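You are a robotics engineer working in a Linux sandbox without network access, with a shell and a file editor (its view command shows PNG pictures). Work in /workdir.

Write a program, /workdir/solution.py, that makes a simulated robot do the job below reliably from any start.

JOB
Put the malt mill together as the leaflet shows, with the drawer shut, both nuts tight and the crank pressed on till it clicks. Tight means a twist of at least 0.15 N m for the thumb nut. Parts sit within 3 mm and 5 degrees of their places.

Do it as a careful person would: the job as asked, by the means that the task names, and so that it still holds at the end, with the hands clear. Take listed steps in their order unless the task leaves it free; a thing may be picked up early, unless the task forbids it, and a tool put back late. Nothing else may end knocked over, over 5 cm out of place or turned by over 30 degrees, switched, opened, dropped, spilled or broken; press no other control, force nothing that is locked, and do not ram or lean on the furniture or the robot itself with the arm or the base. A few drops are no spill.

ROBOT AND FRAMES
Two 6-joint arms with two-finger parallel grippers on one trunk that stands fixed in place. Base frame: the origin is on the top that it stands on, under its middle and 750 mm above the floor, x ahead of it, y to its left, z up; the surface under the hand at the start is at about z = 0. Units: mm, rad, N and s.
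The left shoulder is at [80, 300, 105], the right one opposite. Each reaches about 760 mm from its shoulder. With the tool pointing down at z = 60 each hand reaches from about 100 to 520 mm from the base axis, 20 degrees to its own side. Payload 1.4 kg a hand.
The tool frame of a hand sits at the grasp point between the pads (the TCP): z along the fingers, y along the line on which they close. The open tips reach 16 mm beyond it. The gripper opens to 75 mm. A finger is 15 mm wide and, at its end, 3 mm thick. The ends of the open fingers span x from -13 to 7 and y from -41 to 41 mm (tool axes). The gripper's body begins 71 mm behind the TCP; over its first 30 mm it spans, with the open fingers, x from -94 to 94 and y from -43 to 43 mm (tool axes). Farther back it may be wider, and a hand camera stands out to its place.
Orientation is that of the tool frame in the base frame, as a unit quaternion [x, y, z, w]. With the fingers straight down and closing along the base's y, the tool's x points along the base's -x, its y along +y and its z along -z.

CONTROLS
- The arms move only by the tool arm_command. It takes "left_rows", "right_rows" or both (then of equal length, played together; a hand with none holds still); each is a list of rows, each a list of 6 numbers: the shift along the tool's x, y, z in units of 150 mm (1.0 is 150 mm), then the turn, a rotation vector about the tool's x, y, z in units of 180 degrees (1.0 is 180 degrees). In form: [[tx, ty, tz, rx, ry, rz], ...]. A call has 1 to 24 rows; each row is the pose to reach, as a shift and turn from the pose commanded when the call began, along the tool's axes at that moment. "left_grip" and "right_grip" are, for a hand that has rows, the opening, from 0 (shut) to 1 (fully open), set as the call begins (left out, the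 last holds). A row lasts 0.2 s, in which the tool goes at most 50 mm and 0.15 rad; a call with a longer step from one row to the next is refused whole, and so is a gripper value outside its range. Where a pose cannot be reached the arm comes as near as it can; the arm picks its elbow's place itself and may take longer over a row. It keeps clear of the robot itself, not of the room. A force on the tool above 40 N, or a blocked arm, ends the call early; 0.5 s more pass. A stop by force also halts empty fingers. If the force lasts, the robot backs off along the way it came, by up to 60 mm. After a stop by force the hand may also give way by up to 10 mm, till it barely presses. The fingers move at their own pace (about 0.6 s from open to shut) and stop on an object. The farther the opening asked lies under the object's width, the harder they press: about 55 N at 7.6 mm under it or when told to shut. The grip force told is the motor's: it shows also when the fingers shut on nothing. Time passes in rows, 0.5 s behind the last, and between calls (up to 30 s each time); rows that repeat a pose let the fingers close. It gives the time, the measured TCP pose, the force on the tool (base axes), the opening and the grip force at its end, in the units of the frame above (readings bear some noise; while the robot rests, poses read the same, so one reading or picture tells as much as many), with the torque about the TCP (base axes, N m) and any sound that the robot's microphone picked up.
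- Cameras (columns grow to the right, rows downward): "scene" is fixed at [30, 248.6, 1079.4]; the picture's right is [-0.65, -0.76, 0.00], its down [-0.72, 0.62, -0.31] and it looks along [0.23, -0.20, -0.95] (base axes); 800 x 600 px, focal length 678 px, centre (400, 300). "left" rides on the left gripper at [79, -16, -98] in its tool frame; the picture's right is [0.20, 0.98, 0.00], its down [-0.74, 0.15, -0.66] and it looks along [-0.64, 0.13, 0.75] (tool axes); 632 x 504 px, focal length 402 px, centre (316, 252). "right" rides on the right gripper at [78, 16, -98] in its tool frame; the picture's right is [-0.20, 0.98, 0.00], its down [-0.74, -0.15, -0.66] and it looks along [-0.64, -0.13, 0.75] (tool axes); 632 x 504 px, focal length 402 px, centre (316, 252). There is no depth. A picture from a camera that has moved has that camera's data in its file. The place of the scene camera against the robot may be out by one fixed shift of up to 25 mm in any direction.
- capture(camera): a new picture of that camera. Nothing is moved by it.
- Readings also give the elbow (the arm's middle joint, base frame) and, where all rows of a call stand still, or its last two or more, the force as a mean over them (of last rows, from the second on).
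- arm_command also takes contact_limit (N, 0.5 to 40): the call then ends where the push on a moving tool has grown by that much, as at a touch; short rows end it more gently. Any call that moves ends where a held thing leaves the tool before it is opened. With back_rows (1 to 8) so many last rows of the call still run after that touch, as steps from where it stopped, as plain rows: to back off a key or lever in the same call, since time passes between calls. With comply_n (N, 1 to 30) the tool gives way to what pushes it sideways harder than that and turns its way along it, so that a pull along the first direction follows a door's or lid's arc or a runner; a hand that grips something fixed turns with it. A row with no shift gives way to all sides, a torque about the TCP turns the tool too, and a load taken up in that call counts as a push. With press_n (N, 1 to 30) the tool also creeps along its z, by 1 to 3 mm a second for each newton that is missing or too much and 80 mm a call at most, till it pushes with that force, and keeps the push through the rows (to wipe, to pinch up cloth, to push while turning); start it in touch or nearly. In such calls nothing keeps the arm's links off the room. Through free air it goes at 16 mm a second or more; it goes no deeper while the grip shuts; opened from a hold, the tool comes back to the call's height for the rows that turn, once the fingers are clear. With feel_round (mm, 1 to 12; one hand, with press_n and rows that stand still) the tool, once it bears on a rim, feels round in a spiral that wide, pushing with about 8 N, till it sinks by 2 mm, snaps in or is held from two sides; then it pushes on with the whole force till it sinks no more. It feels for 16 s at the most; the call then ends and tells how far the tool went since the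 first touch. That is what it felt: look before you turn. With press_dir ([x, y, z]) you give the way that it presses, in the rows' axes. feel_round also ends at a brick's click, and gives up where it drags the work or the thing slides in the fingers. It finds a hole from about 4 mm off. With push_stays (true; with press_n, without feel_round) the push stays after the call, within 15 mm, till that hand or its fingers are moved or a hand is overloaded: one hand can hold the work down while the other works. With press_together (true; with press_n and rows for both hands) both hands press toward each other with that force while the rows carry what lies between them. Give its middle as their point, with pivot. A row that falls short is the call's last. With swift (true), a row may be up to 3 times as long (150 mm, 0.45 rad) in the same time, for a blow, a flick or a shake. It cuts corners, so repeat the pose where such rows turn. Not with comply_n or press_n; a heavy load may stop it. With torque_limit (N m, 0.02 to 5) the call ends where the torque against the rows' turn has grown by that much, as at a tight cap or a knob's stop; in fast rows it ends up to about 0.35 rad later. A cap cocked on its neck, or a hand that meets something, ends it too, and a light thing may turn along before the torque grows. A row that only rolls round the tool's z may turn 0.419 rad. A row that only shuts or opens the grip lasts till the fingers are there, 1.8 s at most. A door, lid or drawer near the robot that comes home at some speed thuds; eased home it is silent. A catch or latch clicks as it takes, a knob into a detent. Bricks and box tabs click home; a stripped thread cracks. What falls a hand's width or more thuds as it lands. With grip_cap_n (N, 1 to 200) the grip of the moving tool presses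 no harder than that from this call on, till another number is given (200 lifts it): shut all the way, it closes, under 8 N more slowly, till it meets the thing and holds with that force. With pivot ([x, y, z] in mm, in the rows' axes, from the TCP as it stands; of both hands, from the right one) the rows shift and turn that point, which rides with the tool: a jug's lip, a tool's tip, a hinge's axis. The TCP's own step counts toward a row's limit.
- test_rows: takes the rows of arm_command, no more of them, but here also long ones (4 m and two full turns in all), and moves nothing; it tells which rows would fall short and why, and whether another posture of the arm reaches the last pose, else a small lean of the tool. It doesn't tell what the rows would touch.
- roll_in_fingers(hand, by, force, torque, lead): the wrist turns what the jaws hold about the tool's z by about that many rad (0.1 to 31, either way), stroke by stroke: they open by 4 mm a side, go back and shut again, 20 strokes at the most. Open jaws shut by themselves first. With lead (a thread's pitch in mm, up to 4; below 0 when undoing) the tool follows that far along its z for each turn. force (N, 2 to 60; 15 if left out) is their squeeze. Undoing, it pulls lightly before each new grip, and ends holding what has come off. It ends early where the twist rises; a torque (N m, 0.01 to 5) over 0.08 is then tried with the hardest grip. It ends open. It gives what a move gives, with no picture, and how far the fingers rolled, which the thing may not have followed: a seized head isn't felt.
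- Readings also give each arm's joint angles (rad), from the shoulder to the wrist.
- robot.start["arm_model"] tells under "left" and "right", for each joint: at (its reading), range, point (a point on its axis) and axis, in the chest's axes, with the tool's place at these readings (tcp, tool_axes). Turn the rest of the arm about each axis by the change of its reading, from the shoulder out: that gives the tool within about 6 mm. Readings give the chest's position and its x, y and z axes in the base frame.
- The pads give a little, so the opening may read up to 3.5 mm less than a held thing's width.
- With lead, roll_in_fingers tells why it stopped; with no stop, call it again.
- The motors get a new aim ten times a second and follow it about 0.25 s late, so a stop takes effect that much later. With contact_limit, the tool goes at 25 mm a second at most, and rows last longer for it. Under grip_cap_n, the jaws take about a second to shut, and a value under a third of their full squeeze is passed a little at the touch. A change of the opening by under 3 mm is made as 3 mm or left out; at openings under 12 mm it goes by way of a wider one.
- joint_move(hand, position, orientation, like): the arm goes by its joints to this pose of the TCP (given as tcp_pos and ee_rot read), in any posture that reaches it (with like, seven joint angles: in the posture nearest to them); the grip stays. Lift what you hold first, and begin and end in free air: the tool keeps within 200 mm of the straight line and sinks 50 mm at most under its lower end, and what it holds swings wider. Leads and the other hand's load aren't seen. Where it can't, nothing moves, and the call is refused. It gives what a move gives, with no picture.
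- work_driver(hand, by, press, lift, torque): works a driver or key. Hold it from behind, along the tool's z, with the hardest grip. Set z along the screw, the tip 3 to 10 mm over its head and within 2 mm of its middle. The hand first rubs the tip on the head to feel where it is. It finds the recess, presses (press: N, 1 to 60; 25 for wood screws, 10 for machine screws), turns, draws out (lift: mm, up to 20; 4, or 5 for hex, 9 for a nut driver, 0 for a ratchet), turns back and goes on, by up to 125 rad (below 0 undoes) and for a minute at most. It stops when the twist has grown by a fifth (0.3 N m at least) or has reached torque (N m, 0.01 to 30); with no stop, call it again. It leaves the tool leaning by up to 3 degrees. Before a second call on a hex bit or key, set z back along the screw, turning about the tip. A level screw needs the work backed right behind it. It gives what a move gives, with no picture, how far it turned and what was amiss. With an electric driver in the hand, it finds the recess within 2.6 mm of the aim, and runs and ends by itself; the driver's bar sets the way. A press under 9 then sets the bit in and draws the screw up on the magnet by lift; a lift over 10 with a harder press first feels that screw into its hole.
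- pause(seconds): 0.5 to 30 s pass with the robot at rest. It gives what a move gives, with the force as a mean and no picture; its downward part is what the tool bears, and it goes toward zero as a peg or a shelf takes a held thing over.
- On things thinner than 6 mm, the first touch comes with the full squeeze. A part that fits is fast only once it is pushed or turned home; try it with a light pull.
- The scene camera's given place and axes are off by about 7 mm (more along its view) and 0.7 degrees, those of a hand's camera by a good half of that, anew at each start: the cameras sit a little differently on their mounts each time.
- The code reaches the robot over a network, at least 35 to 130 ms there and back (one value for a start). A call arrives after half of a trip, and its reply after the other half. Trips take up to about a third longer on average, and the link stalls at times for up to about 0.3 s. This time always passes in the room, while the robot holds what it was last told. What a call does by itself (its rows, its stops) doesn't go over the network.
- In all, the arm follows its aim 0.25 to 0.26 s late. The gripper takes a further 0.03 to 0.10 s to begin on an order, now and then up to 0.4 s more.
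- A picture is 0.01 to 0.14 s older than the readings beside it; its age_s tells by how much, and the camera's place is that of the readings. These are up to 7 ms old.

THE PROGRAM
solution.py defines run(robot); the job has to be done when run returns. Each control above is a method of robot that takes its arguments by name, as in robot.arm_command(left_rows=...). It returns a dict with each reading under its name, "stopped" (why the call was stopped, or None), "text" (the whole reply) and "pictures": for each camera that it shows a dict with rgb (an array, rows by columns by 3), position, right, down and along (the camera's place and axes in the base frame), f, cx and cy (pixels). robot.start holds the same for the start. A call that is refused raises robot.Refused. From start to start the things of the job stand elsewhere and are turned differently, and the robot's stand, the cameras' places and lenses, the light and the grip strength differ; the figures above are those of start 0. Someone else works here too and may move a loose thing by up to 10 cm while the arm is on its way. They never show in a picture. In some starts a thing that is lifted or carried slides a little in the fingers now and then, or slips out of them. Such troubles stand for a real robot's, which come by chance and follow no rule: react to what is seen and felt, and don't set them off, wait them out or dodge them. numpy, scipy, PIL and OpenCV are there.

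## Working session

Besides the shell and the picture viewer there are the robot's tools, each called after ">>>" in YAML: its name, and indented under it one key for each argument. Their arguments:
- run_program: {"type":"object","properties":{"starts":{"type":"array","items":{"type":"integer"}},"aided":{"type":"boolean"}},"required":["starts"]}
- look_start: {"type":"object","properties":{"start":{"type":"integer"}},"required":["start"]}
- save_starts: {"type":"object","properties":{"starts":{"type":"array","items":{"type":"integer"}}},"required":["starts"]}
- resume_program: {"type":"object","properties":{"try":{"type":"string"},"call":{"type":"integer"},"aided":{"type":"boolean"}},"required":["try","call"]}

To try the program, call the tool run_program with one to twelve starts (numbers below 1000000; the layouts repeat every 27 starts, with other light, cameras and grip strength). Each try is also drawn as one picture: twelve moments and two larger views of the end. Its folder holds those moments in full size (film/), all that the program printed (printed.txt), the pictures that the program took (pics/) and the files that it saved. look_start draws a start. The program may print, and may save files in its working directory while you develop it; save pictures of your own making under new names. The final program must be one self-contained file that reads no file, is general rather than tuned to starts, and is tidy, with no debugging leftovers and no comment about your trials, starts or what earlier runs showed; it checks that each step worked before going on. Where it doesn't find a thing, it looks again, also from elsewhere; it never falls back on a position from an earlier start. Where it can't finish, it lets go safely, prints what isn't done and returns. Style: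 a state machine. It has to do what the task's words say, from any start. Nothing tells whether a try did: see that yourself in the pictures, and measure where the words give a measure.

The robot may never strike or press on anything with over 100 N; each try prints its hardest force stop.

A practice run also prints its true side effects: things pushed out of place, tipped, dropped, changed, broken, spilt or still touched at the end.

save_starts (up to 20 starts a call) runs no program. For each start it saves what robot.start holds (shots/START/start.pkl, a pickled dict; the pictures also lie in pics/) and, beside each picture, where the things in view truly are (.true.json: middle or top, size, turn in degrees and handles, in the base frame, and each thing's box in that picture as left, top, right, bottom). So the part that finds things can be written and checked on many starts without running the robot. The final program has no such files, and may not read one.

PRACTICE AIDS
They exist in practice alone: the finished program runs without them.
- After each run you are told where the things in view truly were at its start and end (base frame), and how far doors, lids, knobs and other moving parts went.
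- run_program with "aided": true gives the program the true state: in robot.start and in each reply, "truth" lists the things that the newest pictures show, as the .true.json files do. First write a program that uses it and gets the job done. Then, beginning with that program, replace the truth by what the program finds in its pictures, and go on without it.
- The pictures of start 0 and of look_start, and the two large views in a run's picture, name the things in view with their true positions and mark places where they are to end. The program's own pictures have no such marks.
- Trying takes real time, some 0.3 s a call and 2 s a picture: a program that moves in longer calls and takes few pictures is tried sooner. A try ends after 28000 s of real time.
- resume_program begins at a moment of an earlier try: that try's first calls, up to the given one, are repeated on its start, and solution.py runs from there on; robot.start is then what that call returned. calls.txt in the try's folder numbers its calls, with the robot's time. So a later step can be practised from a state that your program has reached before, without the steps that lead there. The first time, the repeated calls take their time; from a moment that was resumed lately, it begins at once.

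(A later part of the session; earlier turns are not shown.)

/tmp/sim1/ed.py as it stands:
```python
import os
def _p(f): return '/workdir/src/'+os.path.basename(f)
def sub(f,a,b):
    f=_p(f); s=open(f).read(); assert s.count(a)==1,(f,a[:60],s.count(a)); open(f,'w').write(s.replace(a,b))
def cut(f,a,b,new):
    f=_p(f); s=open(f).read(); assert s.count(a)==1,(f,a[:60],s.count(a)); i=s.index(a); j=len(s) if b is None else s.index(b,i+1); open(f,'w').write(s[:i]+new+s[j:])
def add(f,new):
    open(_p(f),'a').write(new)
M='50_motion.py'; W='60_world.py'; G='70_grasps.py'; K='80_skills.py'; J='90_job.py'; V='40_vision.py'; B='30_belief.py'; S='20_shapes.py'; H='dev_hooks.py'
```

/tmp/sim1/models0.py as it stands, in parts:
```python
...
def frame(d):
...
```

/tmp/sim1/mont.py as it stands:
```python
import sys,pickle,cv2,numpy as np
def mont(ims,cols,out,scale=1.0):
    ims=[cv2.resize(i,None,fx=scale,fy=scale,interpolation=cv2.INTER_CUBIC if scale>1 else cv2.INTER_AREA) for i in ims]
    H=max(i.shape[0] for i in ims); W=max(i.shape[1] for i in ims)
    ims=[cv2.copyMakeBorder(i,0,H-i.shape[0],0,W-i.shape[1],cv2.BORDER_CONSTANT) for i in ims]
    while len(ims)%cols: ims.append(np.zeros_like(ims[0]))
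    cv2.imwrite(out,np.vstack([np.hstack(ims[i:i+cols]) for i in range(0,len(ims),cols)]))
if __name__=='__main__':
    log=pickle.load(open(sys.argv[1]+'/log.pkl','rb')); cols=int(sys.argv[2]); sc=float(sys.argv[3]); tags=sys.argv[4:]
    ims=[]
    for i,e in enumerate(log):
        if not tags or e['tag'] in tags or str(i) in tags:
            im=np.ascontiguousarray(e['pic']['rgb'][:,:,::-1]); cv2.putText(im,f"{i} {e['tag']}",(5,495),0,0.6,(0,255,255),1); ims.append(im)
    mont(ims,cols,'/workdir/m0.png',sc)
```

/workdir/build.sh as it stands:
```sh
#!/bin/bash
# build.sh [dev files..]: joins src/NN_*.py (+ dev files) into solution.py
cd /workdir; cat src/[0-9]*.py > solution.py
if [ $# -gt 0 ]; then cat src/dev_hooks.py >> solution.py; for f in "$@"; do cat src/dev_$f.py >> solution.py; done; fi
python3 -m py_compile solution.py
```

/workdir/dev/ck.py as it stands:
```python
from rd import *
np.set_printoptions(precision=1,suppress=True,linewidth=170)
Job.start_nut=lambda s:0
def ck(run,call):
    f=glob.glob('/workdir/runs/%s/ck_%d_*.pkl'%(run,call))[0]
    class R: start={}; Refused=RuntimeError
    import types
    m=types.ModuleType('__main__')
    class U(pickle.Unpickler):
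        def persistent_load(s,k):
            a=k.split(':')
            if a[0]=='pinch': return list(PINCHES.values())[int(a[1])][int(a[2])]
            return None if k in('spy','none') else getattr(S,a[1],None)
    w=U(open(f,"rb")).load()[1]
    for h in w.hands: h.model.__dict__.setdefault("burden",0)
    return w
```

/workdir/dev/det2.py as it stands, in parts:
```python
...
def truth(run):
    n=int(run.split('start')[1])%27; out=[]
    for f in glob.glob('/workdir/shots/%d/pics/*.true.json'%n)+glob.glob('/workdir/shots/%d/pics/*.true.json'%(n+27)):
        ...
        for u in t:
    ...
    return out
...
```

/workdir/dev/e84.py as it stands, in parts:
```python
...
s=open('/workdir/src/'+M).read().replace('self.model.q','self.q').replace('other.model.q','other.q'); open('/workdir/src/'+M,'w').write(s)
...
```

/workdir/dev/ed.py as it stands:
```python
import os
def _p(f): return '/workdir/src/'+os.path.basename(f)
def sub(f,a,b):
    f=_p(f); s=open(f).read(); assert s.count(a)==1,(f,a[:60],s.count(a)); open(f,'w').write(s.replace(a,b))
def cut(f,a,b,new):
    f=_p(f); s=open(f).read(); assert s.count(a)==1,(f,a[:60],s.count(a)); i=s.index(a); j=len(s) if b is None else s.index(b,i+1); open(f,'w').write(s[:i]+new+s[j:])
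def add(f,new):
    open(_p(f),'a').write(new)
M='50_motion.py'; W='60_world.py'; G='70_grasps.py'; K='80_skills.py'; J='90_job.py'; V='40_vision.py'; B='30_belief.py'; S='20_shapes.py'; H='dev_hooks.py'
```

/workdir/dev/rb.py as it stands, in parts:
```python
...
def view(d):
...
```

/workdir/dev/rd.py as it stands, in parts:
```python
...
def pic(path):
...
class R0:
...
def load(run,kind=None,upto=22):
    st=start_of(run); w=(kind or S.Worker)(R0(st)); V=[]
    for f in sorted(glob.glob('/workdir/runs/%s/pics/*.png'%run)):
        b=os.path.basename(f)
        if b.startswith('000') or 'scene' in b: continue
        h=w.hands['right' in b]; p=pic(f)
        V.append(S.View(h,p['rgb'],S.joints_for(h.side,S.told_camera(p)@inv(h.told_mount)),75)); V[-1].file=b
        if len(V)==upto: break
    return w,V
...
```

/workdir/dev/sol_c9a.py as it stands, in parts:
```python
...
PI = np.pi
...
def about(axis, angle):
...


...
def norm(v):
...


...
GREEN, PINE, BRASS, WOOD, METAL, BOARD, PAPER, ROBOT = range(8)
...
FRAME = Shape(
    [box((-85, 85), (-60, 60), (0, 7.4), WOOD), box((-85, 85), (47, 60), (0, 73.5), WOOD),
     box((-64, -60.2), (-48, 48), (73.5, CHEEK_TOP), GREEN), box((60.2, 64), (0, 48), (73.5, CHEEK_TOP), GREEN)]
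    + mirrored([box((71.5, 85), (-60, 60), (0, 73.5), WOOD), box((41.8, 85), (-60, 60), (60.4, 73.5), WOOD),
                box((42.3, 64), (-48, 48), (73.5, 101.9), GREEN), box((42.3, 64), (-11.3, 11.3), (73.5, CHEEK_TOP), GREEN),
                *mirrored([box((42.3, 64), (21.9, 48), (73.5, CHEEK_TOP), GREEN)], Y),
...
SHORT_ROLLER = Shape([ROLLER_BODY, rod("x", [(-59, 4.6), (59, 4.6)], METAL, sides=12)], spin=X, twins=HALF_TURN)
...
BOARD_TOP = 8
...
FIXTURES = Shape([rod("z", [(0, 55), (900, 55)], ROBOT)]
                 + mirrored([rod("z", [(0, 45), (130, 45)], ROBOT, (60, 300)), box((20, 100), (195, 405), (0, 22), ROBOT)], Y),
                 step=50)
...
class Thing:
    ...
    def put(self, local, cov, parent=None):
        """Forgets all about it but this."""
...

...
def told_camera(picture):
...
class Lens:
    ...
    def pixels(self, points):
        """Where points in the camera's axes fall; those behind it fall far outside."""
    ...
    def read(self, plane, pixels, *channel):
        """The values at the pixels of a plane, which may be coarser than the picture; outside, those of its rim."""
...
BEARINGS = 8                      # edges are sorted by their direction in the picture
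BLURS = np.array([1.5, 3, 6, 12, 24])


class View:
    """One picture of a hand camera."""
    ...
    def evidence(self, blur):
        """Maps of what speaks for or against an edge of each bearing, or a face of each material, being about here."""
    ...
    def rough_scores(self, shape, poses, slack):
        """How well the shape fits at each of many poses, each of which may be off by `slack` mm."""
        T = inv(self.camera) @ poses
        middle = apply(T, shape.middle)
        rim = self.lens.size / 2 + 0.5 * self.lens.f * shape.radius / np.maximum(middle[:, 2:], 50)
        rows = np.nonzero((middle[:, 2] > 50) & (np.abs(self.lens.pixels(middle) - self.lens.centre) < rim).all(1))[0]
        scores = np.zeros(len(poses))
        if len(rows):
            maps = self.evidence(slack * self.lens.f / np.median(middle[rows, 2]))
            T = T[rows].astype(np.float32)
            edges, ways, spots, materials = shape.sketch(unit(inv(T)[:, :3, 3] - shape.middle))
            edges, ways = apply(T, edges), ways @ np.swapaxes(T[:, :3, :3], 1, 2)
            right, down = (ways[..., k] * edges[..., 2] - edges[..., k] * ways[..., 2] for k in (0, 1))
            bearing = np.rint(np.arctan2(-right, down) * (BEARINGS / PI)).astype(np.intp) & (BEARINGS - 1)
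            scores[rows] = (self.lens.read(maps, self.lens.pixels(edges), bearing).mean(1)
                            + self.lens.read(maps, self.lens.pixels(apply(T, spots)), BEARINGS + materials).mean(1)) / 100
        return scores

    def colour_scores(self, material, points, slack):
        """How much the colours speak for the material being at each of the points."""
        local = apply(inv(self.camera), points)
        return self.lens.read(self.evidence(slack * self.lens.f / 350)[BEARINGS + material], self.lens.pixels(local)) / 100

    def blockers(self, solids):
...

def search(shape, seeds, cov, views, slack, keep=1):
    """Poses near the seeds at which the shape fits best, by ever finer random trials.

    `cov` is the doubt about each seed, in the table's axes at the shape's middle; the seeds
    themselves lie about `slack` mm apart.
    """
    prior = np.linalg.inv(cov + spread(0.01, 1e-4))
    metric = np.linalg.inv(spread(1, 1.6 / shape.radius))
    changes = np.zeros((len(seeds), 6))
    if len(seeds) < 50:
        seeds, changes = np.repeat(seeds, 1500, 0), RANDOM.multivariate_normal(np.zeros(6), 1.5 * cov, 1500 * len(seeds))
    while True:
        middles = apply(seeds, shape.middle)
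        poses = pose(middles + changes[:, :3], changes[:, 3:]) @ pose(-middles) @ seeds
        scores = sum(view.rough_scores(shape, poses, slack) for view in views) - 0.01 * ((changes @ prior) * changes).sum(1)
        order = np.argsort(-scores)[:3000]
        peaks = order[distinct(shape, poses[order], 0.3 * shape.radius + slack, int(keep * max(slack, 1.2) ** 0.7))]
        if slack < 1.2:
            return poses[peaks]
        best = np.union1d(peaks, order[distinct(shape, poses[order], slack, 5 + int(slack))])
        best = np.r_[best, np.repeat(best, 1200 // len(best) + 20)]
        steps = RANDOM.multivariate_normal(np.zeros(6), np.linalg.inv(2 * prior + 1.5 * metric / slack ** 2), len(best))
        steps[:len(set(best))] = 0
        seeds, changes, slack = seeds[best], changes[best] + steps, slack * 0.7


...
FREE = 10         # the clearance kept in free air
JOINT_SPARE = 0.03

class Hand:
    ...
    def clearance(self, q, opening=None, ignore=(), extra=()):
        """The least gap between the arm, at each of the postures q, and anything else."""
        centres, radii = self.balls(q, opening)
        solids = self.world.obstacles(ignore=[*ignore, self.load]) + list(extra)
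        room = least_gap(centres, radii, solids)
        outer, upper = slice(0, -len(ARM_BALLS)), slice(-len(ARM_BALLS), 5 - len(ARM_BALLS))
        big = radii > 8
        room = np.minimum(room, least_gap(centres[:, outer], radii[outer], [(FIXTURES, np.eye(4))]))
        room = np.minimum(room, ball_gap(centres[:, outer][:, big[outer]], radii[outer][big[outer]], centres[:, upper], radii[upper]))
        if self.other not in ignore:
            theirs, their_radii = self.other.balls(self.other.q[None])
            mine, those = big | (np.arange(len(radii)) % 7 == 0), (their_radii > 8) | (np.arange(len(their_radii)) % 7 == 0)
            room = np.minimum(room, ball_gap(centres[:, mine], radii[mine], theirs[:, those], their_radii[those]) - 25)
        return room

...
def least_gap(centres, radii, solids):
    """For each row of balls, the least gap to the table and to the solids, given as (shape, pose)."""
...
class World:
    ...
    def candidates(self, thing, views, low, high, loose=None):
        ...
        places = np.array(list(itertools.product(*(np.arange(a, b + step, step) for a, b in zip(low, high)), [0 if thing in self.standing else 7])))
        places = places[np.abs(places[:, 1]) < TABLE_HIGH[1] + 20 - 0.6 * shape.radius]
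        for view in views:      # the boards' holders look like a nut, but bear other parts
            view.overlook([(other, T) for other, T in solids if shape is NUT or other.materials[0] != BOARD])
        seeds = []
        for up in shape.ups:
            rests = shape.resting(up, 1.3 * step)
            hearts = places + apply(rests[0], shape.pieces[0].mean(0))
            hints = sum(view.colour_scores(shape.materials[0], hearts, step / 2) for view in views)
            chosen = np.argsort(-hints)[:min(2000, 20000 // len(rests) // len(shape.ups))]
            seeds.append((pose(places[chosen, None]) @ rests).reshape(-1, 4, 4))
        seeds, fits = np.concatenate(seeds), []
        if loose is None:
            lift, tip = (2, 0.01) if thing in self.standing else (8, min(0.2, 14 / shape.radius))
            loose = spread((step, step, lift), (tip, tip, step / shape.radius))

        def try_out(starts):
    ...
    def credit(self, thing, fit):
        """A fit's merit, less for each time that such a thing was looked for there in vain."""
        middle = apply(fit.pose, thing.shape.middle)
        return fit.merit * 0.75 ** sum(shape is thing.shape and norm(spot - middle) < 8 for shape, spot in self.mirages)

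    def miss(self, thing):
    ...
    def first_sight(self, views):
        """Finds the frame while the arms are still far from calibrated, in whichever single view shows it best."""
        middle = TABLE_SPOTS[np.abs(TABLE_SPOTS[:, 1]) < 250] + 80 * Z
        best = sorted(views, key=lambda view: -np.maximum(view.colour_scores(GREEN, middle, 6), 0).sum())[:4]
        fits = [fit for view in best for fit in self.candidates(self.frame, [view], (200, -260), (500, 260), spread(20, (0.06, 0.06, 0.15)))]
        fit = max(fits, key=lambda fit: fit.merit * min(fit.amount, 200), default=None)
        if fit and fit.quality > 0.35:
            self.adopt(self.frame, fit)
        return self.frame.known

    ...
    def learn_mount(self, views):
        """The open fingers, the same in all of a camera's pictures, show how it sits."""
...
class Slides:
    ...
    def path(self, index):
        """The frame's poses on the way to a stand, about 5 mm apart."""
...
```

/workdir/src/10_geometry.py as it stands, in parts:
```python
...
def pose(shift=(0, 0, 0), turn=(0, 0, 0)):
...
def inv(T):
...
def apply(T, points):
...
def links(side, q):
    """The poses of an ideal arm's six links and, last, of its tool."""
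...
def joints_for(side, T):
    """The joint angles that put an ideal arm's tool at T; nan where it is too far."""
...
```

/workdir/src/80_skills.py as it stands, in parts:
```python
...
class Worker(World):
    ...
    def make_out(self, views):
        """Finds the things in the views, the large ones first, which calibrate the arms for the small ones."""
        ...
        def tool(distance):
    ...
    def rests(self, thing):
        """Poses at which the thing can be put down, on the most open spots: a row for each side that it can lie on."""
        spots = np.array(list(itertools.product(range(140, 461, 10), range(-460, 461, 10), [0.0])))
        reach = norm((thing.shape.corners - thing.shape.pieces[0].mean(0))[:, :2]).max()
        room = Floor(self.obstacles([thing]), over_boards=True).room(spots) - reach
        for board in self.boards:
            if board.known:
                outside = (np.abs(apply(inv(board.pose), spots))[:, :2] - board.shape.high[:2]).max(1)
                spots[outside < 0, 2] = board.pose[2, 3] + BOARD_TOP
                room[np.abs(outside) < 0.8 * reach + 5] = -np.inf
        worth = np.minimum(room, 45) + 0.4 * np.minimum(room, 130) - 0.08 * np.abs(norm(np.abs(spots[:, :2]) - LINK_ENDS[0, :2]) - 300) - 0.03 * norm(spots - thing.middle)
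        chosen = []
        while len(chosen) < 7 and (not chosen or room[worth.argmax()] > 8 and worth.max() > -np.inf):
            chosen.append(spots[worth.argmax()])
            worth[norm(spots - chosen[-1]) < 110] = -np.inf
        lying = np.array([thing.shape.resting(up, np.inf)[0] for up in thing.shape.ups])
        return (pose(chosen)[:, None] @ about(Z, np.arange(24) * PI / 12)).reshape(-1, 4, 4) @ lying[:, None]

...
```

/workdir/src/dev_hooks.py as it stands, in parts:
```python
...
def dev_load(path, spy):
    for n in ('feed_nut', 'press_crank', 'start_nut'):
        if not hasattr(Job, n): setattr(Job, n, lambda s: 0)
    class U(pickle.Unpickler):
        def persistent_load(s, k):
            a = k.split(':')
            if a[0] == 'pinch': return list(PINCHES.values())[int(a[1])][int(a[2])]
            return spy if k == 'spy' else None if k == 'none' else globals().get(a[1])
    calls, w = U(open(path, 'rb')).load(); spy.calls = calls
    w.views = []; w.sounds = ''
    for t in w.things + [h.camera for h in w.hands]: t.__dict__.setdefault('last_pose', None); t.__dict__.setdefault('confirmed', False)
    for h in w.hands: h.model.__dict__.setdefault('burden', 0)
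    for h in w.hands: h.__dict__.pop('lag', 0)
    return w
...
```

```bash
cd /workdir/dev; export OMP_NUM_THREADS=1 OPENBLAS_NUM_THREADS=1; cat > e97.py <<'E'
from ed import *
sub(M,'''        room = np.minimum(room, least_gap(centres[:, outer], radii[outer], [(FIXTURES, np.eye(4))]))
''','''        as_read = apply(pose(1000 * Z) @ links(self.side, q)[-1] @ inv(self.model.tool(q)), centres[:, outer])
        room = np.minimum(room, least_gap(as_read, radii[outer] + BODY_SPARE, [(FIXTURES, pose(1000 * Z))]))
''')
sub(M,'''JOINT_SPARE = 0.03''','''BODY_SPARE = 16   # the robot keeps its hands, as it reads them, this far from its body
JOINT_SPARE = 0.03''')
E
python3 e97.py; ../build.sh 0; grep -n -A8 "^def apply" ../src/10_geometry.py; cat > cs.py <<'E'
# cases for the search benchmark: a calibrated world from a checkpoint plus pictures of the run
from ck import *
from mont import mont
def case(run,call,first,last):
    w=ck(run,call); w.robot=R0(None); w.robot.calls=0; V=[]
    for t in w.things+[h.camera for h in w.hands]: t.__dict__.setdefault('last_pose',None)
    for f in sorted(glob.glob('/workdir/runs/%s/pics/*.png'%run),key=lambda f:int(os.path.basename(f).split('_')[0])):
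        b=os.path.basename(f); n=int(b.split('_')[0])
        if 'scene' in b or not first<=n<=last: continue
        h=w.hands['right' in b]; p=pic(f); V.append(S.View(h,p['rgb'],S.joints_for(h.side,S.told_camera(p)@inv(h.told_mount)),75)); V[-1].n=n
    return w,V
def show(V,p,half=30,cols=8,most=32):
    ims=[]
    for v in V:
        l=apply(inv(v.camera),np.array(p,float)); u=v.lens.pixels(l)
        if l[2]>30 and 0<u[0]<632 and 0<u[1]<504:
            h=half*v.lens.f/l[2]; im=cv2.warpAffine(np.ascontiguousarray(v.rgb[:,:,::-1]),np.array([[80/h,0,80-u[0]*80/h],[0,80/h,80-u[1]*80/h]]),(160,160),flags=cv2.INTER_CUBIC)
            cv2.putText(im,str(v.n),(3,15),0,.5,(0,255,255),1); ims.append(im)
    print(len(ims),'of',len(V)); mont(ims[:most],cols,'/workdir/m0.png',1)
if __name__=='__main__':
    w,V=case('049_start12',595,1,54); print(w.nuts[0].pose[:3,3]); show(V,(146,-230,9))
    cv2.imwrite('/workdir/m1.png',cv2.imread('/workdir/m0.png'))
    w,V=case('049_start12',595,425,594); show(V,(146,-230,9),most=16); cv2.imwrite('/workdir/m0.png',np.vstack([cv2.imread('/workdir/m1.png'),cv2.imread('/workdir/m0.png')]))
E
python3 cs.py
```

```text
77:def apply(T, points):
78-    if np.ndim(points) == 1:
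79-        return T[..., :3, :3] @ points + T[..., :3, 3]
80-    return points @ np.swapaxes(T[..., :3, :3], -1, -2) + T[..., None, :3, 3]
81-
82-
83-def adjoint(T):
84-    """Carries a small change of pose from T's axes into those that T is given in."""
85-    R = T[:3, :3]
[ 297.8 -216.5   16. ]
2 of 17
10 of 57
```

View /workdir/m0.png

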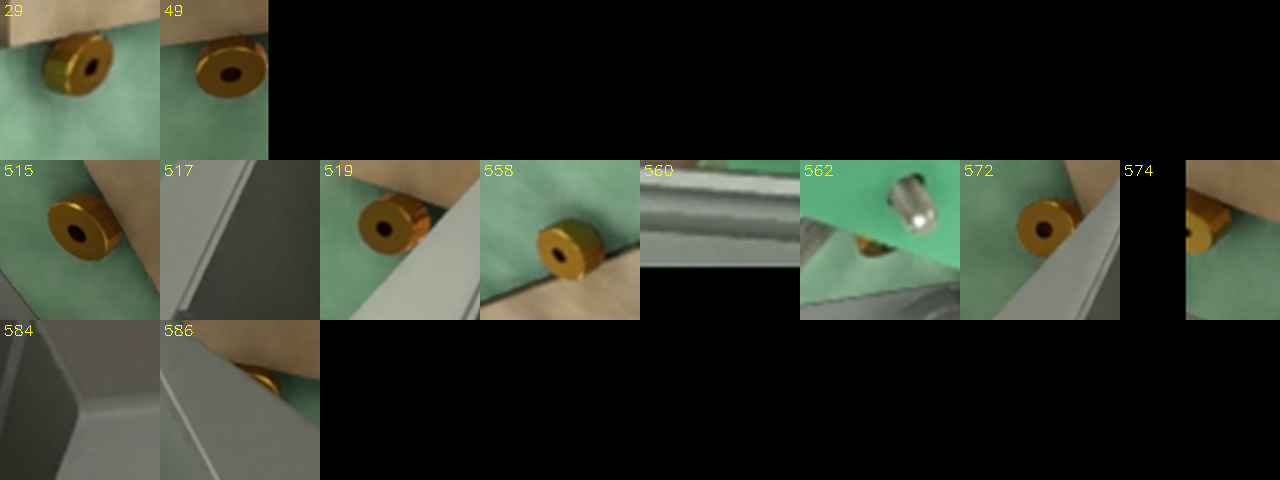

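```bash
cd /workdir/dev; export OMP_NUM_THREADS=1 OPENBLAS_NUM_THREADS=1; mkdir -p sb; cat > sb1.py <<'E'
# stores each run's survey state before the small things are searched
from det2 import *
class Stop(Exception): pass
class P(pickle.Pickler):
    def persistent_id(s,o):
        if isinstance(o,Shape): return next(k for k,v in vars(S).items() if v is o)
        if isinstance(o,R0): return 'R0'
class U(pickle.Unpickler):
    def persistent_load(s,k): return getattr(S,k,None)
def state(run):
    w,qs=U(open('/workdir/dev/sb/%s.pkl'%run,'rb')).load(); V=[]
    for b,q in qs:
        h=w.hands['right' in b]; V.append(S.View(h,pic('/workdir/runs/%s/pics/%s'%(run,b))['rgb'],q,75))
    return w,V
if __name__=='__main__':
  for run in sys.argv[1:]:
    w,V=load(run)
    for h in w.hands: h.model.__dict__.setdefault('burden',0); w.learn_mount([v for v in V if v.hand is h][::2])
    f=w.find
    def find(t,*a,**k):
        if w.explored: raise Stop
        return f(t,*a,**k)
    w.find=find
    try: w.make_out(V)
    except Stop: pass
    del w.find; P(open('sb/%s.pkl'%run,'wb')).dump((w,[(v.file,v.q) for v in V])); print(run,[t.name for t in w.things if t.known],flush=True)
E
(python3 sb1.py 043_start0 044_start13 044_start2 044_start7 047_start1 047_start18 047_start19 047_start23 > sb/a.txt 2>&1 &
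python3 sb1.py 047_start3 047_start5 048_start19 049_start12 049_start28 049_start34 049_start40 049_start46 > sb/b.txt 2>&1; wait); cat sb/a.txt sb/b.txt | cut -c1-140; sed -n 110,150p ../src/20_shapes.py; grep -n -A5 "^ROLLER_BOARD" ../src/20_shapes.py
```

```text
Traceback (most recent call last):
  File "/workdir/dev/sb1.py", line 18, in <module>
    for h in w.hands: h.model.__dict__.setdefault('burden',0); w.learn_mount([v for v in V if v.hand is h][::2])
                                                               ~~~~~~~~~~~~~^^^^^^^^^^^^^^^^^^^^^^^^^^^^^^^^^^^^
  File "/workdir/solution.py", line 1455, in learn_mount
    hand = views[0].hand
           ~~~~~^^^
IndexError: list index out of range
047_start3 ['frame', 'leaflet', 'drawer', 'lid', 'hopper', 'roller board', 'hopper board']
047_start5 ['frame', 'leaflet', 'lid', 'hopper', 'roller board', 'hopper board']
048_start19 ['frame', 'leaflet', 'drawer', 'lid', 'hopper', 'hopper board']
049_start12 ['frame', 'leaflet', 'drawer', 'lid', 'hopper', 'roller board', 'hopper board']
049_start28 ['frame', 'leaflet', 'drawer', 'lid', 'hopper', 'roller board', 'hopper board']
049_start34 ['frame', 'leaflet', 'lid', 'hopper', 'roller board', 'hopper board']
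049_start40 ['frame', 'leaflet', 'drawer', 'lid', 'hopper', 'roller board', 'hopper board']
049_start46 ['frame', 'leaflet', 'drawer', 'lid', 'hopper', 'roller board', 'hopper board']
        over = (self.planes[:, :3] @ eye + self.planes[:, 3] - grow).astype(np.float32)
        slope = (points - eye).astype(np.float32) @ self.planes[:, :3].T
        with np.errstate(divide="ignore", invalid="ignore"):
            cut = -over / slope
        enter = np.maximum.reduceat(np.where(slope < 0, cut, 0), self.first_plane, axis=1)
        leave = np.minimum.reduceat(np.where(slope >= 0, cut, np.inf), self.first_plane, axis=1)
        return (enter < np.minimum(leave, 1)).any(1)

    def seen_edges(self, eye):
        facing = ((eye - self.edges)[:, None] * self.edge_faces).sum(2) > 0
        found = np.nonzero(np.where(self.edge_soft, facing[:, 0] != facing[:, 1], facing.any(1)))[0]
        return found[~self.hides(eye, self.edges[found])]

    def seen_spots(self, eye):
        found = np.nonzero((unit(eye - self.spots) * self.spot_faces).sum(1) > 0.15)[0]
        return found[~self.hides(eye, self.spots[found])]

    def sketches(self):
        """For each of the SIGHTS, a few of the edge samples and face spots that are seen from there."""
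        edges, spots = [], []
        for sight in SIGHTS:
            eye = self.middle + sight * (250 + self.radius)
            found = self.seen_edges(eye)
            shown = np.cumsum(self.edge_lengths[found] * norm(np.cross(self.edge_ways[found], sight)))
            edges.append(found[np.searchsorted(shown, (np.arange(56) + 0.5) / 56 * shown[-1])])
            found = self.seen_spots(eye)
            shown = np.cumsum(np.maximum(self.spot_faces[found] @ sight, 0.01))
            spots.append(found[np.searchsorted(shown, (np.arange(20) + 0.5) / 20 * shown[-1])])
        return (*(np.float32(table) for table in (self.edges[edges], self.edge_ways[edges], self.spots[spots])), self.spot_materials[spots])

    def sketch(self, sights):
        nearest = (sights @ SIGHTS.T).argmax(1)
        return [table[nearest] for table in self.sketches]

    def resting(self, up, step):
        """Poses on the table, with the first solid over the origin and `up` up, turned in steps of about `step` mm."""
        lying = levelled(about(Y, 1e-6), up)
        lying = pose(-np.r_[apply(lying, self.pieces[0].mean(0))[:2], apply(lying, self.corners)[:, 2].min()]) @ lying
        span = 2 * PI / (len(self.twins) if abs(up[2]) else 1)
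        count = 1 if self.spin is not None and abs(up @ self.spin) else int(span * self.radius / step) + 1
202:ROLLER_BOARD = Shape(
203-    [box((-120, 120), (-150, 150), (0, BOARD_TOP), BOARD)]
204-    + [box((x - 10.8, x + 10.8), (80, 100), (8, 32.3), PINE) for x in (-75, -20)]
205-    + [rod("z", [(32.3, 2.7), (40, 2.7)], PINE, (x, 90), 8) for x in (-75, -20)]
206-    + [rod("z", [(8, 2.1), (14.6, 2.1)], PINE, (-75, y), 8) for y in (-50, -110)]
207-    + [box((x + a, x + b), (y - 4.8, y + 4.8), (8, top), PINE) for x in (-8, 57) for y in (-60, -110)
```

```bash
cd /workdir/dev; export OMP_NUM_THREADS=1 OPENBLAS_NUM_THREADS=1; (python3 sb1.py 044_start13 044_start2 044_start7 047_start1 > sb/a.txt 2>&1 &
python3 sb1.py 047_start18 047_start19 047_start23 048_start13 > sb/b.txt 2>&1; wait); cat sb/a.txt sb/b.txt | cut -c1-140; for r in 047_start5 049_start34 048_start19 047_start23 047_start18; do echo $r; grep "find" ../runs/$r/log.txt | head -16 | awk '{$1="";print}' | cut -d']' -f1 | tr '\n' ';'; echo; done
```

```text
044_start13 ['frame', 'leaflet', 'drawer', 'lid', 'hopper', 'roller board', 'hopper board']
044_start2 ['frame', 'leaflet', 'drawer', 'lid', 'hopper', 'roller board', 'hopper board']
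044_start7 ['frame', 'leaflet', 'lid', 'hopper', 'roller board', 'hopper board']
047_start1 ['frame', 'leaflet', 'drawer', 'lid', 'hopper', 'roller board', 'hopper board']
047_start18 ['frame', 'leaflet', 'drawer', 'lid', 'hopper', 'roller board', 'hopper board']
047_start19 ['frame', 'leaflet', 'drawer', 'lid', 'hopper', 'roller board', 'hopper board']
047_start23 ['frame', 'leaflet', 'drawer', 'lid', 'hopper', 'roller board', 'hopper board']
048_start13 ['frame', 'leaflet', 'drawer', 'lid', 'roller board', 'hopper board']
047_start5

049_start34
 leaflet [0.3, 0.22, 0.19; drawer [0.31, 0.3, 0.3; lid [0.61, 0.61, 0.61; hopper [0.6, 0.6, 0.5; roller board [0.41, 0.22, 0.22; hopper board [0.44, 0.44, 0.41; drawer [0.53, 0.29, 0.28; drive roller [0.5, 0.5, 0.49; short roller [0.48, 0.48, 0.47; crank [0.57, 0.57, 0.46; cap 1 [0.7, 0.7, 0.7; cap 2 [0.7, 0.7, 0.7; nut 1 [0.64, 0.63, 0.63; nut 2 [0.32, 0.31, 0.3; nut 2 [0.35, 0.35, 0.33; nut 2 [0.26, 0.25, 0.2;
048_start19
 leaflet [0.51, 0.48, 0.48; drawer [0.35, 0.31, 0.25; lid [0.55, 0.55, 0.54; hopper [0.58, 0.53, 0.44; roller board [0.31, 0.15, 0.15; hopper board [0.4, 0.39, 0.39; drawer [0.27, 0.23, 0.2; drawer [0.53, 0.21, 0.12; drive roller [0.53, 0.45, 0.45; short roller [0.45, 0.45, 0.45; crank [0.46, 0.45, 0.35; cap 1 [0.64, 0.64, 0.63; cap 2 [0.55, 0.5, 0.48; nut 1 [0.51, 0.51, 0.47; nut 2 [0.42, 0.39, 0.38; short roller [0.31, 0.3, 0.15;
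047_start23
 leaflet [0.38, 0.26, 0.23;
047_start18
 leaflet [0.35, 0.24, 0.16;grep: ../runs/047_start5/log.txt: No such file or directory
```

```bash
cd /workdir/dev; export OMP_NUM_THREADS=1 OPENBLAS_NUM_THREADS=1; cat > sb2.py <<'E'
# search benchmark: sb2.py PART(0/1) names [python to exec]
from sb1 import *
runs=sorted(f[3:-4] for f in glob.glob('sb/*.pkl'))[int(sys.argv[1])::2]; names=sys.argv[2].split(',')
if len(sys.argv)>3: exec(sys.argv[3],vars(S))
for run in runs:
    w,V=state(run); TR=truth(run); off=[u['centre'] for u in TR if 'frame' in u['name']][0]-w.frame.middle; off[2]=0; out=run+' '; t0=time.time()
    def found(w,t,fits):
        global out
        U=[u['centre'] for u in TR if SH[u['name']] is t.shape or t.shape is SHORT_ROLLER and 'drive' in u['name']]
        d=[min([norm(apply(f.pose,t.shape.middle)+off-u) for u in U] or [0])<(25 if t.shape.spin is X else 14) for f in fits]; c=[w.credit(t,f) for f in fits]
        good=max([x for x,ok in zip(c,d) if ok],default=0); bad=max([(x,k) for k,(x,ok) in enumerate(zip(c,d)) if not ok],default=(0,None))
        out+='%s%s %.2f/%.2f%s; '%('' if good>max(bad[0],.35) else '**',t.name[:2]+t.name[-1],good,bad[0],apply(fits[bad[1]].pose,t.shape.middle).round() if bad[0]>min(.3,good) else '')
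    S.dev_found=found
    for t in (w.drawer,w.lid,w.hopper,*w.rollers,w.crank,*w.caps,*w.nuts):
        if any(n in t.name for n in names):
            if not (t in w.rollers and t.known): t.put(None,0); t.last_pose=None; w.find(t,V)
    print(out,'%.0fs'%(time.time()-t0),flush=True)
E
cat > sb.sh <<'E'
#!/bin/bash
export OMP_NUM_THREADS=1 OPENBLAS_NUM_THREADS=1
python3 sb2.py 0 "$@" > sb/a.txt 2>&1 & python3 sb2.py 1 "$@" > sb/b.txt 2>&1; wait; cat sb/a.txt sb/b.txt | sed 's/  */ /g; s/0\./\./g; s/_start/_/'
E
chmod +x sb.sh; time ./sb.sh drawer,roller,crank,cap,nut
```

```text
044_13 drr .48/.26; drr .54/.00; shr .53/.17; crk .53/.20; ca1 .67/.42[394. -98. 14.]; ca2 .66/.42[ 468. -15. 25.]; nu1 .63/.00; **nu2 .35/.29; 23s
044_7 **drr .00/.09[204. 178. 25.]; drr .54/.15; shr .50/.16; crk .57/.27; ca1 .66/.44[ 358. -291. 24.]; ca2 .62/.34[ 411. -187. 18.]; **nu1 .00/.18[267. 18. 2.]; **nu2 .00/.18[267. 181. 2.]; 23s
047_18 **drr .30/.17; drr .54/.00; shr .52/.25; crk .52/.11; ca1 .71/.00; ca2 .68/.29; nu1 .64/.00; nu2 .63/.13; 24s
047_23 drr .55/.33[209. 284. 31.]; drr .56/.00; shr .55/.00; crk .54/.21; ca1 .71/.45[397. -82. 27.]; ca2 .65/.06; nu1 .65/.00; nu2 .63/.00; 19s
047_5 drr .50/.33[274. 307. 35.]; drr .56/.00; shr .51/.08; crk .50/.13; ca1 .67/.05; ca2 .62/.04; nu1 .61/.00; nu2 .55/.15; 20s
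048_19 drr .43/.25; **drr .23/.42[ 27. -329. 33.]; **shr .21/.26[569. 63. 17.]; **crk .29/.18; ca1 .53/.33[ 443. -216. 26.]; ca2 .43/.26; **nu1 .28/.13; **nu2 .27/.22; 31s
049_28 drr .57/.21; drr .52/.00; shr .52/.21; crk .57/.09; ca1 .73/.46[ 397. -174. 24.]; ca2 .69/.44[ 45. -245. 27.]; nu1 .67/.00; nu2 .63/.00; 19s
049_40 drr .40/.32[238. 31. 36.]; drr .49/.00; shr .47/.16; crk .54/.16; ca1 .70/.42[ 472. -152. 26.]; ca2 .65/.43[393. -99. 15.]; nu1 .62/.00; nu2 .41/.26; 23s
044_2 drr .58/.29; drr .50/.00; shr .49/.00; crk .54/.12; ca1 .62/.44[ 437. -138. 17.]; ca2 .54/.45[ 437. -138. 16.]; nu1 .59/.00; nu2 .58/.00; 20s
047_1 drr .54/.27; drr .59/.00; shr .58/.00; crk .48/.13; ca1 .72/.45[ 422. -173. 26.]; ca2 .63/.42[ 443. -245. 26.]; nu1 .63/.00; nu2 .60/.00; 24s
047_19 drr .48/.31[292. 265. 34.]; drr .57/.00; shr .55/.40[ 27. -335. 38.]; crk .53/.16; ca1 .65/.42[ 43. -25. 29.]; ca2 .57/.34[ 247. -374. 22.]; nu1 .61/.00; nu2 .44/.20; 20s
047_3 drr .57/.35[225. 388. 35.]; drr .52/.00; shr .49/.00; crk .50/.16; ca1 .58/.34[449. -67. 17.]; ca2 .57/.38[ 428. -175. 27.]; nu1 .57/.00; nu2 .51/.00; 21s
048_13 drr .51/.31[249. 378. 33.]; drr .56/.00; shr .52/.19; crk .54/.08; ca1 .67/.44[ 466. -155. 27.]; ca2 .65/.40[ 377. -10. 35.]; nu1 .55/.00; nu2 .40/.27; 22s
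049_12 drr .37/.33[232. 21. 34.]; drr .53/.08; shr .44/.28; crk .53/.18; ca1 .69/.38[ 387. -202. 27.]; ca2 .55/.36[ 195. -496. 16.]; nu1 .61/.00; **nu2 .00/.15[437. 605. 14.]; 23s
049_34 **drr .28/.28[231. 202. 32.]; drr .50/.00; shr .48/.00; crk .57/.13; ca1 .70/.39[ 364. -258. 23.]; ca2 .70/.43[ 409. -19. 16.]; **nu1 .00/.15[241. 135. 19.]; **nu2 .00/.15[226. 137. 14.]; 24s
049_46 drr .48/.33[295. 273. 34.]; drr .42/.12; **shr .29/.11; crk .47/.12; ca1 .59/.24; ca2 .48/.30; nu1 .54/.00; nu2 .44/.20; 27s
real	3m4.682s
user	6m2.604s
sys	0m2.158s
```

```bash
cd /workdir/dev; export OMP_NUM_THREADS=1 OPENBLAS_NUM_THREADS=1; sed -i 's/ s\/0\\.\/\\.\/g;/ s\/\\b0\\.\/.\/g;/' sb.sh; cat > e98.py <<'E'
from ed import *
sub(V,'''            scores[rows] = (self.lens.read(maps, self.lens.pixels(edges), bearing).mean(1)
                            + self.lens.read(maps, self.lens.pixels(apply(T, spots)), BEARINGS + materials).mean(1)) / 100
''','''            beside = self.lens.pixels(middle[rows, None] + (1.2 * shape.radius + slack) * RING)      # its colour must end with it
            scores[rows] = (self.lens.read(maps, self.lens.pixels(edges), bearing).mean(1)
                            + self.lens.read(maps, self.lens.pixels(apply(T, spots)), BEARINGS + materials).mean(1)
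                            - PAR[0] * np.maximum(self.lens.read(maps, beside, BEARINGS + shape.materials[0]), 0).mean(1)) / 100
''')
sub(V,'''BLURS = np.array([1.5, 3, 6, 12, 24])
''','''BLURS = np.array([1.5, 3, 6, 12, 24])
RING = apply(about(Z, np.arange(8) * PI / 4), X)
PAR = [1.5, 0.5, 0]
''')
sub(V,'''        scores = sum(view.rough_scores(shape, poses, slack) for view in views) - 0.01 * ((changes @ prior) * changes).sum(1)
''','''        scores = pooled([view.rough_scores(shape, poses, slack) for view in views]) - 0.01 * ((changes @ prior) * changes).sum(1)
''')
sub(V,'''def search(shape, seeds''','''def pooled(scores):
    """Sums each column of the views' scores, so that what few views show is not at too great a loss."""
    return np.sum(scores, 0) / ((np.count_nonzero(scores, 0) + 1) / 2) ** PAR[1] if len(scores) > 1 else scores[0]


def search(shape, seeds''')
sub(V,'''    def colour_scores(self, material, points, slack):
        """How much the colours speak for the material being at each of the points."""
        local = apply(inv(self.camera), points)
        return self.lens.read(self.evidence(slack * self.lens.f / 350)[BEARINGS + material], self.lens.pixels(local)) / 100
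''','''    def colour_scores(self, material, points, slack, radius):
        """How much the colours speak for a patch of the material, of about that radius, being at each of the points."""
        local, plane = apply(inv(self.camera), points), self.evidence(slack * self.lens.f / 350)[BEARINGS + material]
        within, beside = (self.lens.read(plane, self.lens.pixels(spots)) / 100 for spots in (local, local + (1.2 * radius + slack) * RING[:, None]))
        return within - PAR[0] * (within != 0) * np.maximum(beside, 0).mean(0)
''')
sub(W,'''hints = sum(view.colour_scores(shape.materials[0], hearts, step / 2) for view in views)''','''hints = pooled([view.colour_scores(shape.materials[0], hearts, step / 2, shape.radius) for view in views])''')
sub(W,'''view.colour_scores(GREEN, middle, 6), 0)''','''view.colour_scores(GREEN, middle, 6, FRAME.radius), 0)''')
sub(W,'''        """A fit's merit, less for each time that such a thing was looked for there in vain."""
        middle = apply(fit.pose, thing.shape.middle)
        return fit.merit * 0.75 ** sum(shape is thing.shape and norm(spot - middle) < 8 for shape, spot in self.mirages)
''','''        """A fit's merit, less if it is sunk in the ground, and for each time that such a thing was looked for there in vain."""
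        middle, corners = apply(fit.pose, thing.shape.middle), apply(fit.pose, thing.shape.corners)
        depth = (self.ground(corners) - corners[:, 2]).max() * self.explored
        return fit.merit / (1 + (max(depth, 0) / 8) ** 4) * 0.75 ** sum(shape is thing.shape and norm(spot - middle) < 8 for shape, spot in self.mirages)

    def beyond_boards(self, points):
        """How far each point is outside the nearest board's edge."""
        return np.min([(np.abs(apply(inv(board.pose), points))[:, :2] - board.shape.high[:2]).max(1) for board in self.boards if board.known]
                      + [np.full(len(points), np.inf)], 0)

    def ground(self, points):
        return BOARD_TOP * (self.beyond_boards(points) < 0)
''')
sub(K,'''        for board in self.boards:
            if board.known:
                outside = (np.abs(apply(inv(board.pose), spots))[:, :2] - board.shape.high[:2]).max(1)
                spots[outside < 0, 2] = board.pose[2, 3] + BOARD_TOP
                room[np.abs(outside) < 0.8 * reach + 5] = -np.inf
''','''        room[np.abs(self.beyond_boards(spots)) < 0.8 * reach + 5] = -np.inf
        spots[:, 2] = self.ground(spots)
''')
E
python3 e98.py; ../build.sh 0; sed -i 's/w,V=state(run); TR/w,V=state(run); w.explored=True; TR/' sb2.py; time ./sb.sh drawer,roller,crank,cap,nut | sed 's/\[[^]]*\]//g'
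```

```text
044_13 **drr .19/.04; drr .55/.05; shr .53/.18; crk .53/.00; ca1 .66/.42; ca2 .66/.42; nu1 .62/.00; **nu2 .35/.33; 25s
044_7 drr .52/.23; drr .53/.03; shr .49/.04; crk .57/.09; ca1 .66/.34; ca2 .62/.03; nu1 .59/.00; nu2 .37/.18; 22s
047_18 **drr .23/.06; drr .54/.11; shr .51/.07; crk .51/.07; ca1 .71/.39; ca2 .68/.00; nu1 .64/.00; nu2 .61/.00; 25s
047_23 **drr .05/.10; drr .56/.00; shr .55/.00; crk .54/.09; ca1 .71/.45; ca2 .65/.00; nu1 .65/.00; nu2 .63/.00; 24s
047_5 **drr .29/.35; drr .56/.00; shr .51/.06; crk .50/.12; ca1 .67/.07; ca2 .62/.02; nu1 .61/.00; nu2 .56/.00; 25s
048_19 drr .40/.16; **drr .20/.42; **shr .28/.25; **crk .29/.17; ca1 .47/.30; ca2 .45/.24; **nu1 .29/.18; **nu2 .28/.19; 36s
049_28 drr .57/.23; drr .52/.15; shr .52/.07; crk .57/.08; ca1 .72/.46; ca2 .69/.43; nu1 .67/.00; nu2 .63/.00; 23s
049_40 drr .62/.12; drr .50/.00; shr .47/.21; crk .54/.23; ca1 .70/.44; ca2 .66/.05; nu1 .62/.00; nu2 .41/.24; 23s
044_2 drr .58/.34; drr .50/.00; shr .49/.00; crk .54/.12; ca1 .62/.37; ca2 .54/.44; nu1 .59/.00; nu2 .59/.00; 21s
047_1 drr .54/.27; drr .59/.00; shr .57/.00; crk .45/.00; ca1 .71/.00; ca2 .63/.10; nu1 .62/.00; nu2 .60/.00; 27s
047_19 drr .48/.03; drr .56/.01; shr .55/.11; crk .53/.03; ca1 .65/.41; ca2 .56/.39; nu1 .61/.00; nu2 .45/.21; 22s
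047_3 drr .57/.36; drr .52/.00; shr .49/.00; crk .50/.13; ca1 .59/.03; ca2 .58/.00; nu1 .57/.00; nu2 .52/.00; 23s
048_13 drr .52/.22; drr .57/.27; shr .52/.13; crk .55/.01; ca1 .67/.37; ca2 .65/.00; nu1 .55/.00; nu2 .38/.21; 24s
049_12 drr .53/.34; drr .53/.07; shr .44/.30; crk .50/.06; ca1 .69/.40; ca2 .60/.09; nu1 .61/.00; nu2 .50/.00; 20s
049_34 drr .53/.29; drr .50/.00; shr .48/.00; crk .57/.07; ca1 .70/.38; ca2 .70/.44; nu1 .64/.00; **nu2 .00/.25; 22s
049_46 drr .49/.29; drr .42/.12; **shr .30/.30; crk .47/.10; ca1 .58/.42; ca2 .43/.22; nu1 .54/.00; nu2 .43/.17; 33s
real	3m25.295s
user	6m35.221s
sys	0m1.650s
```

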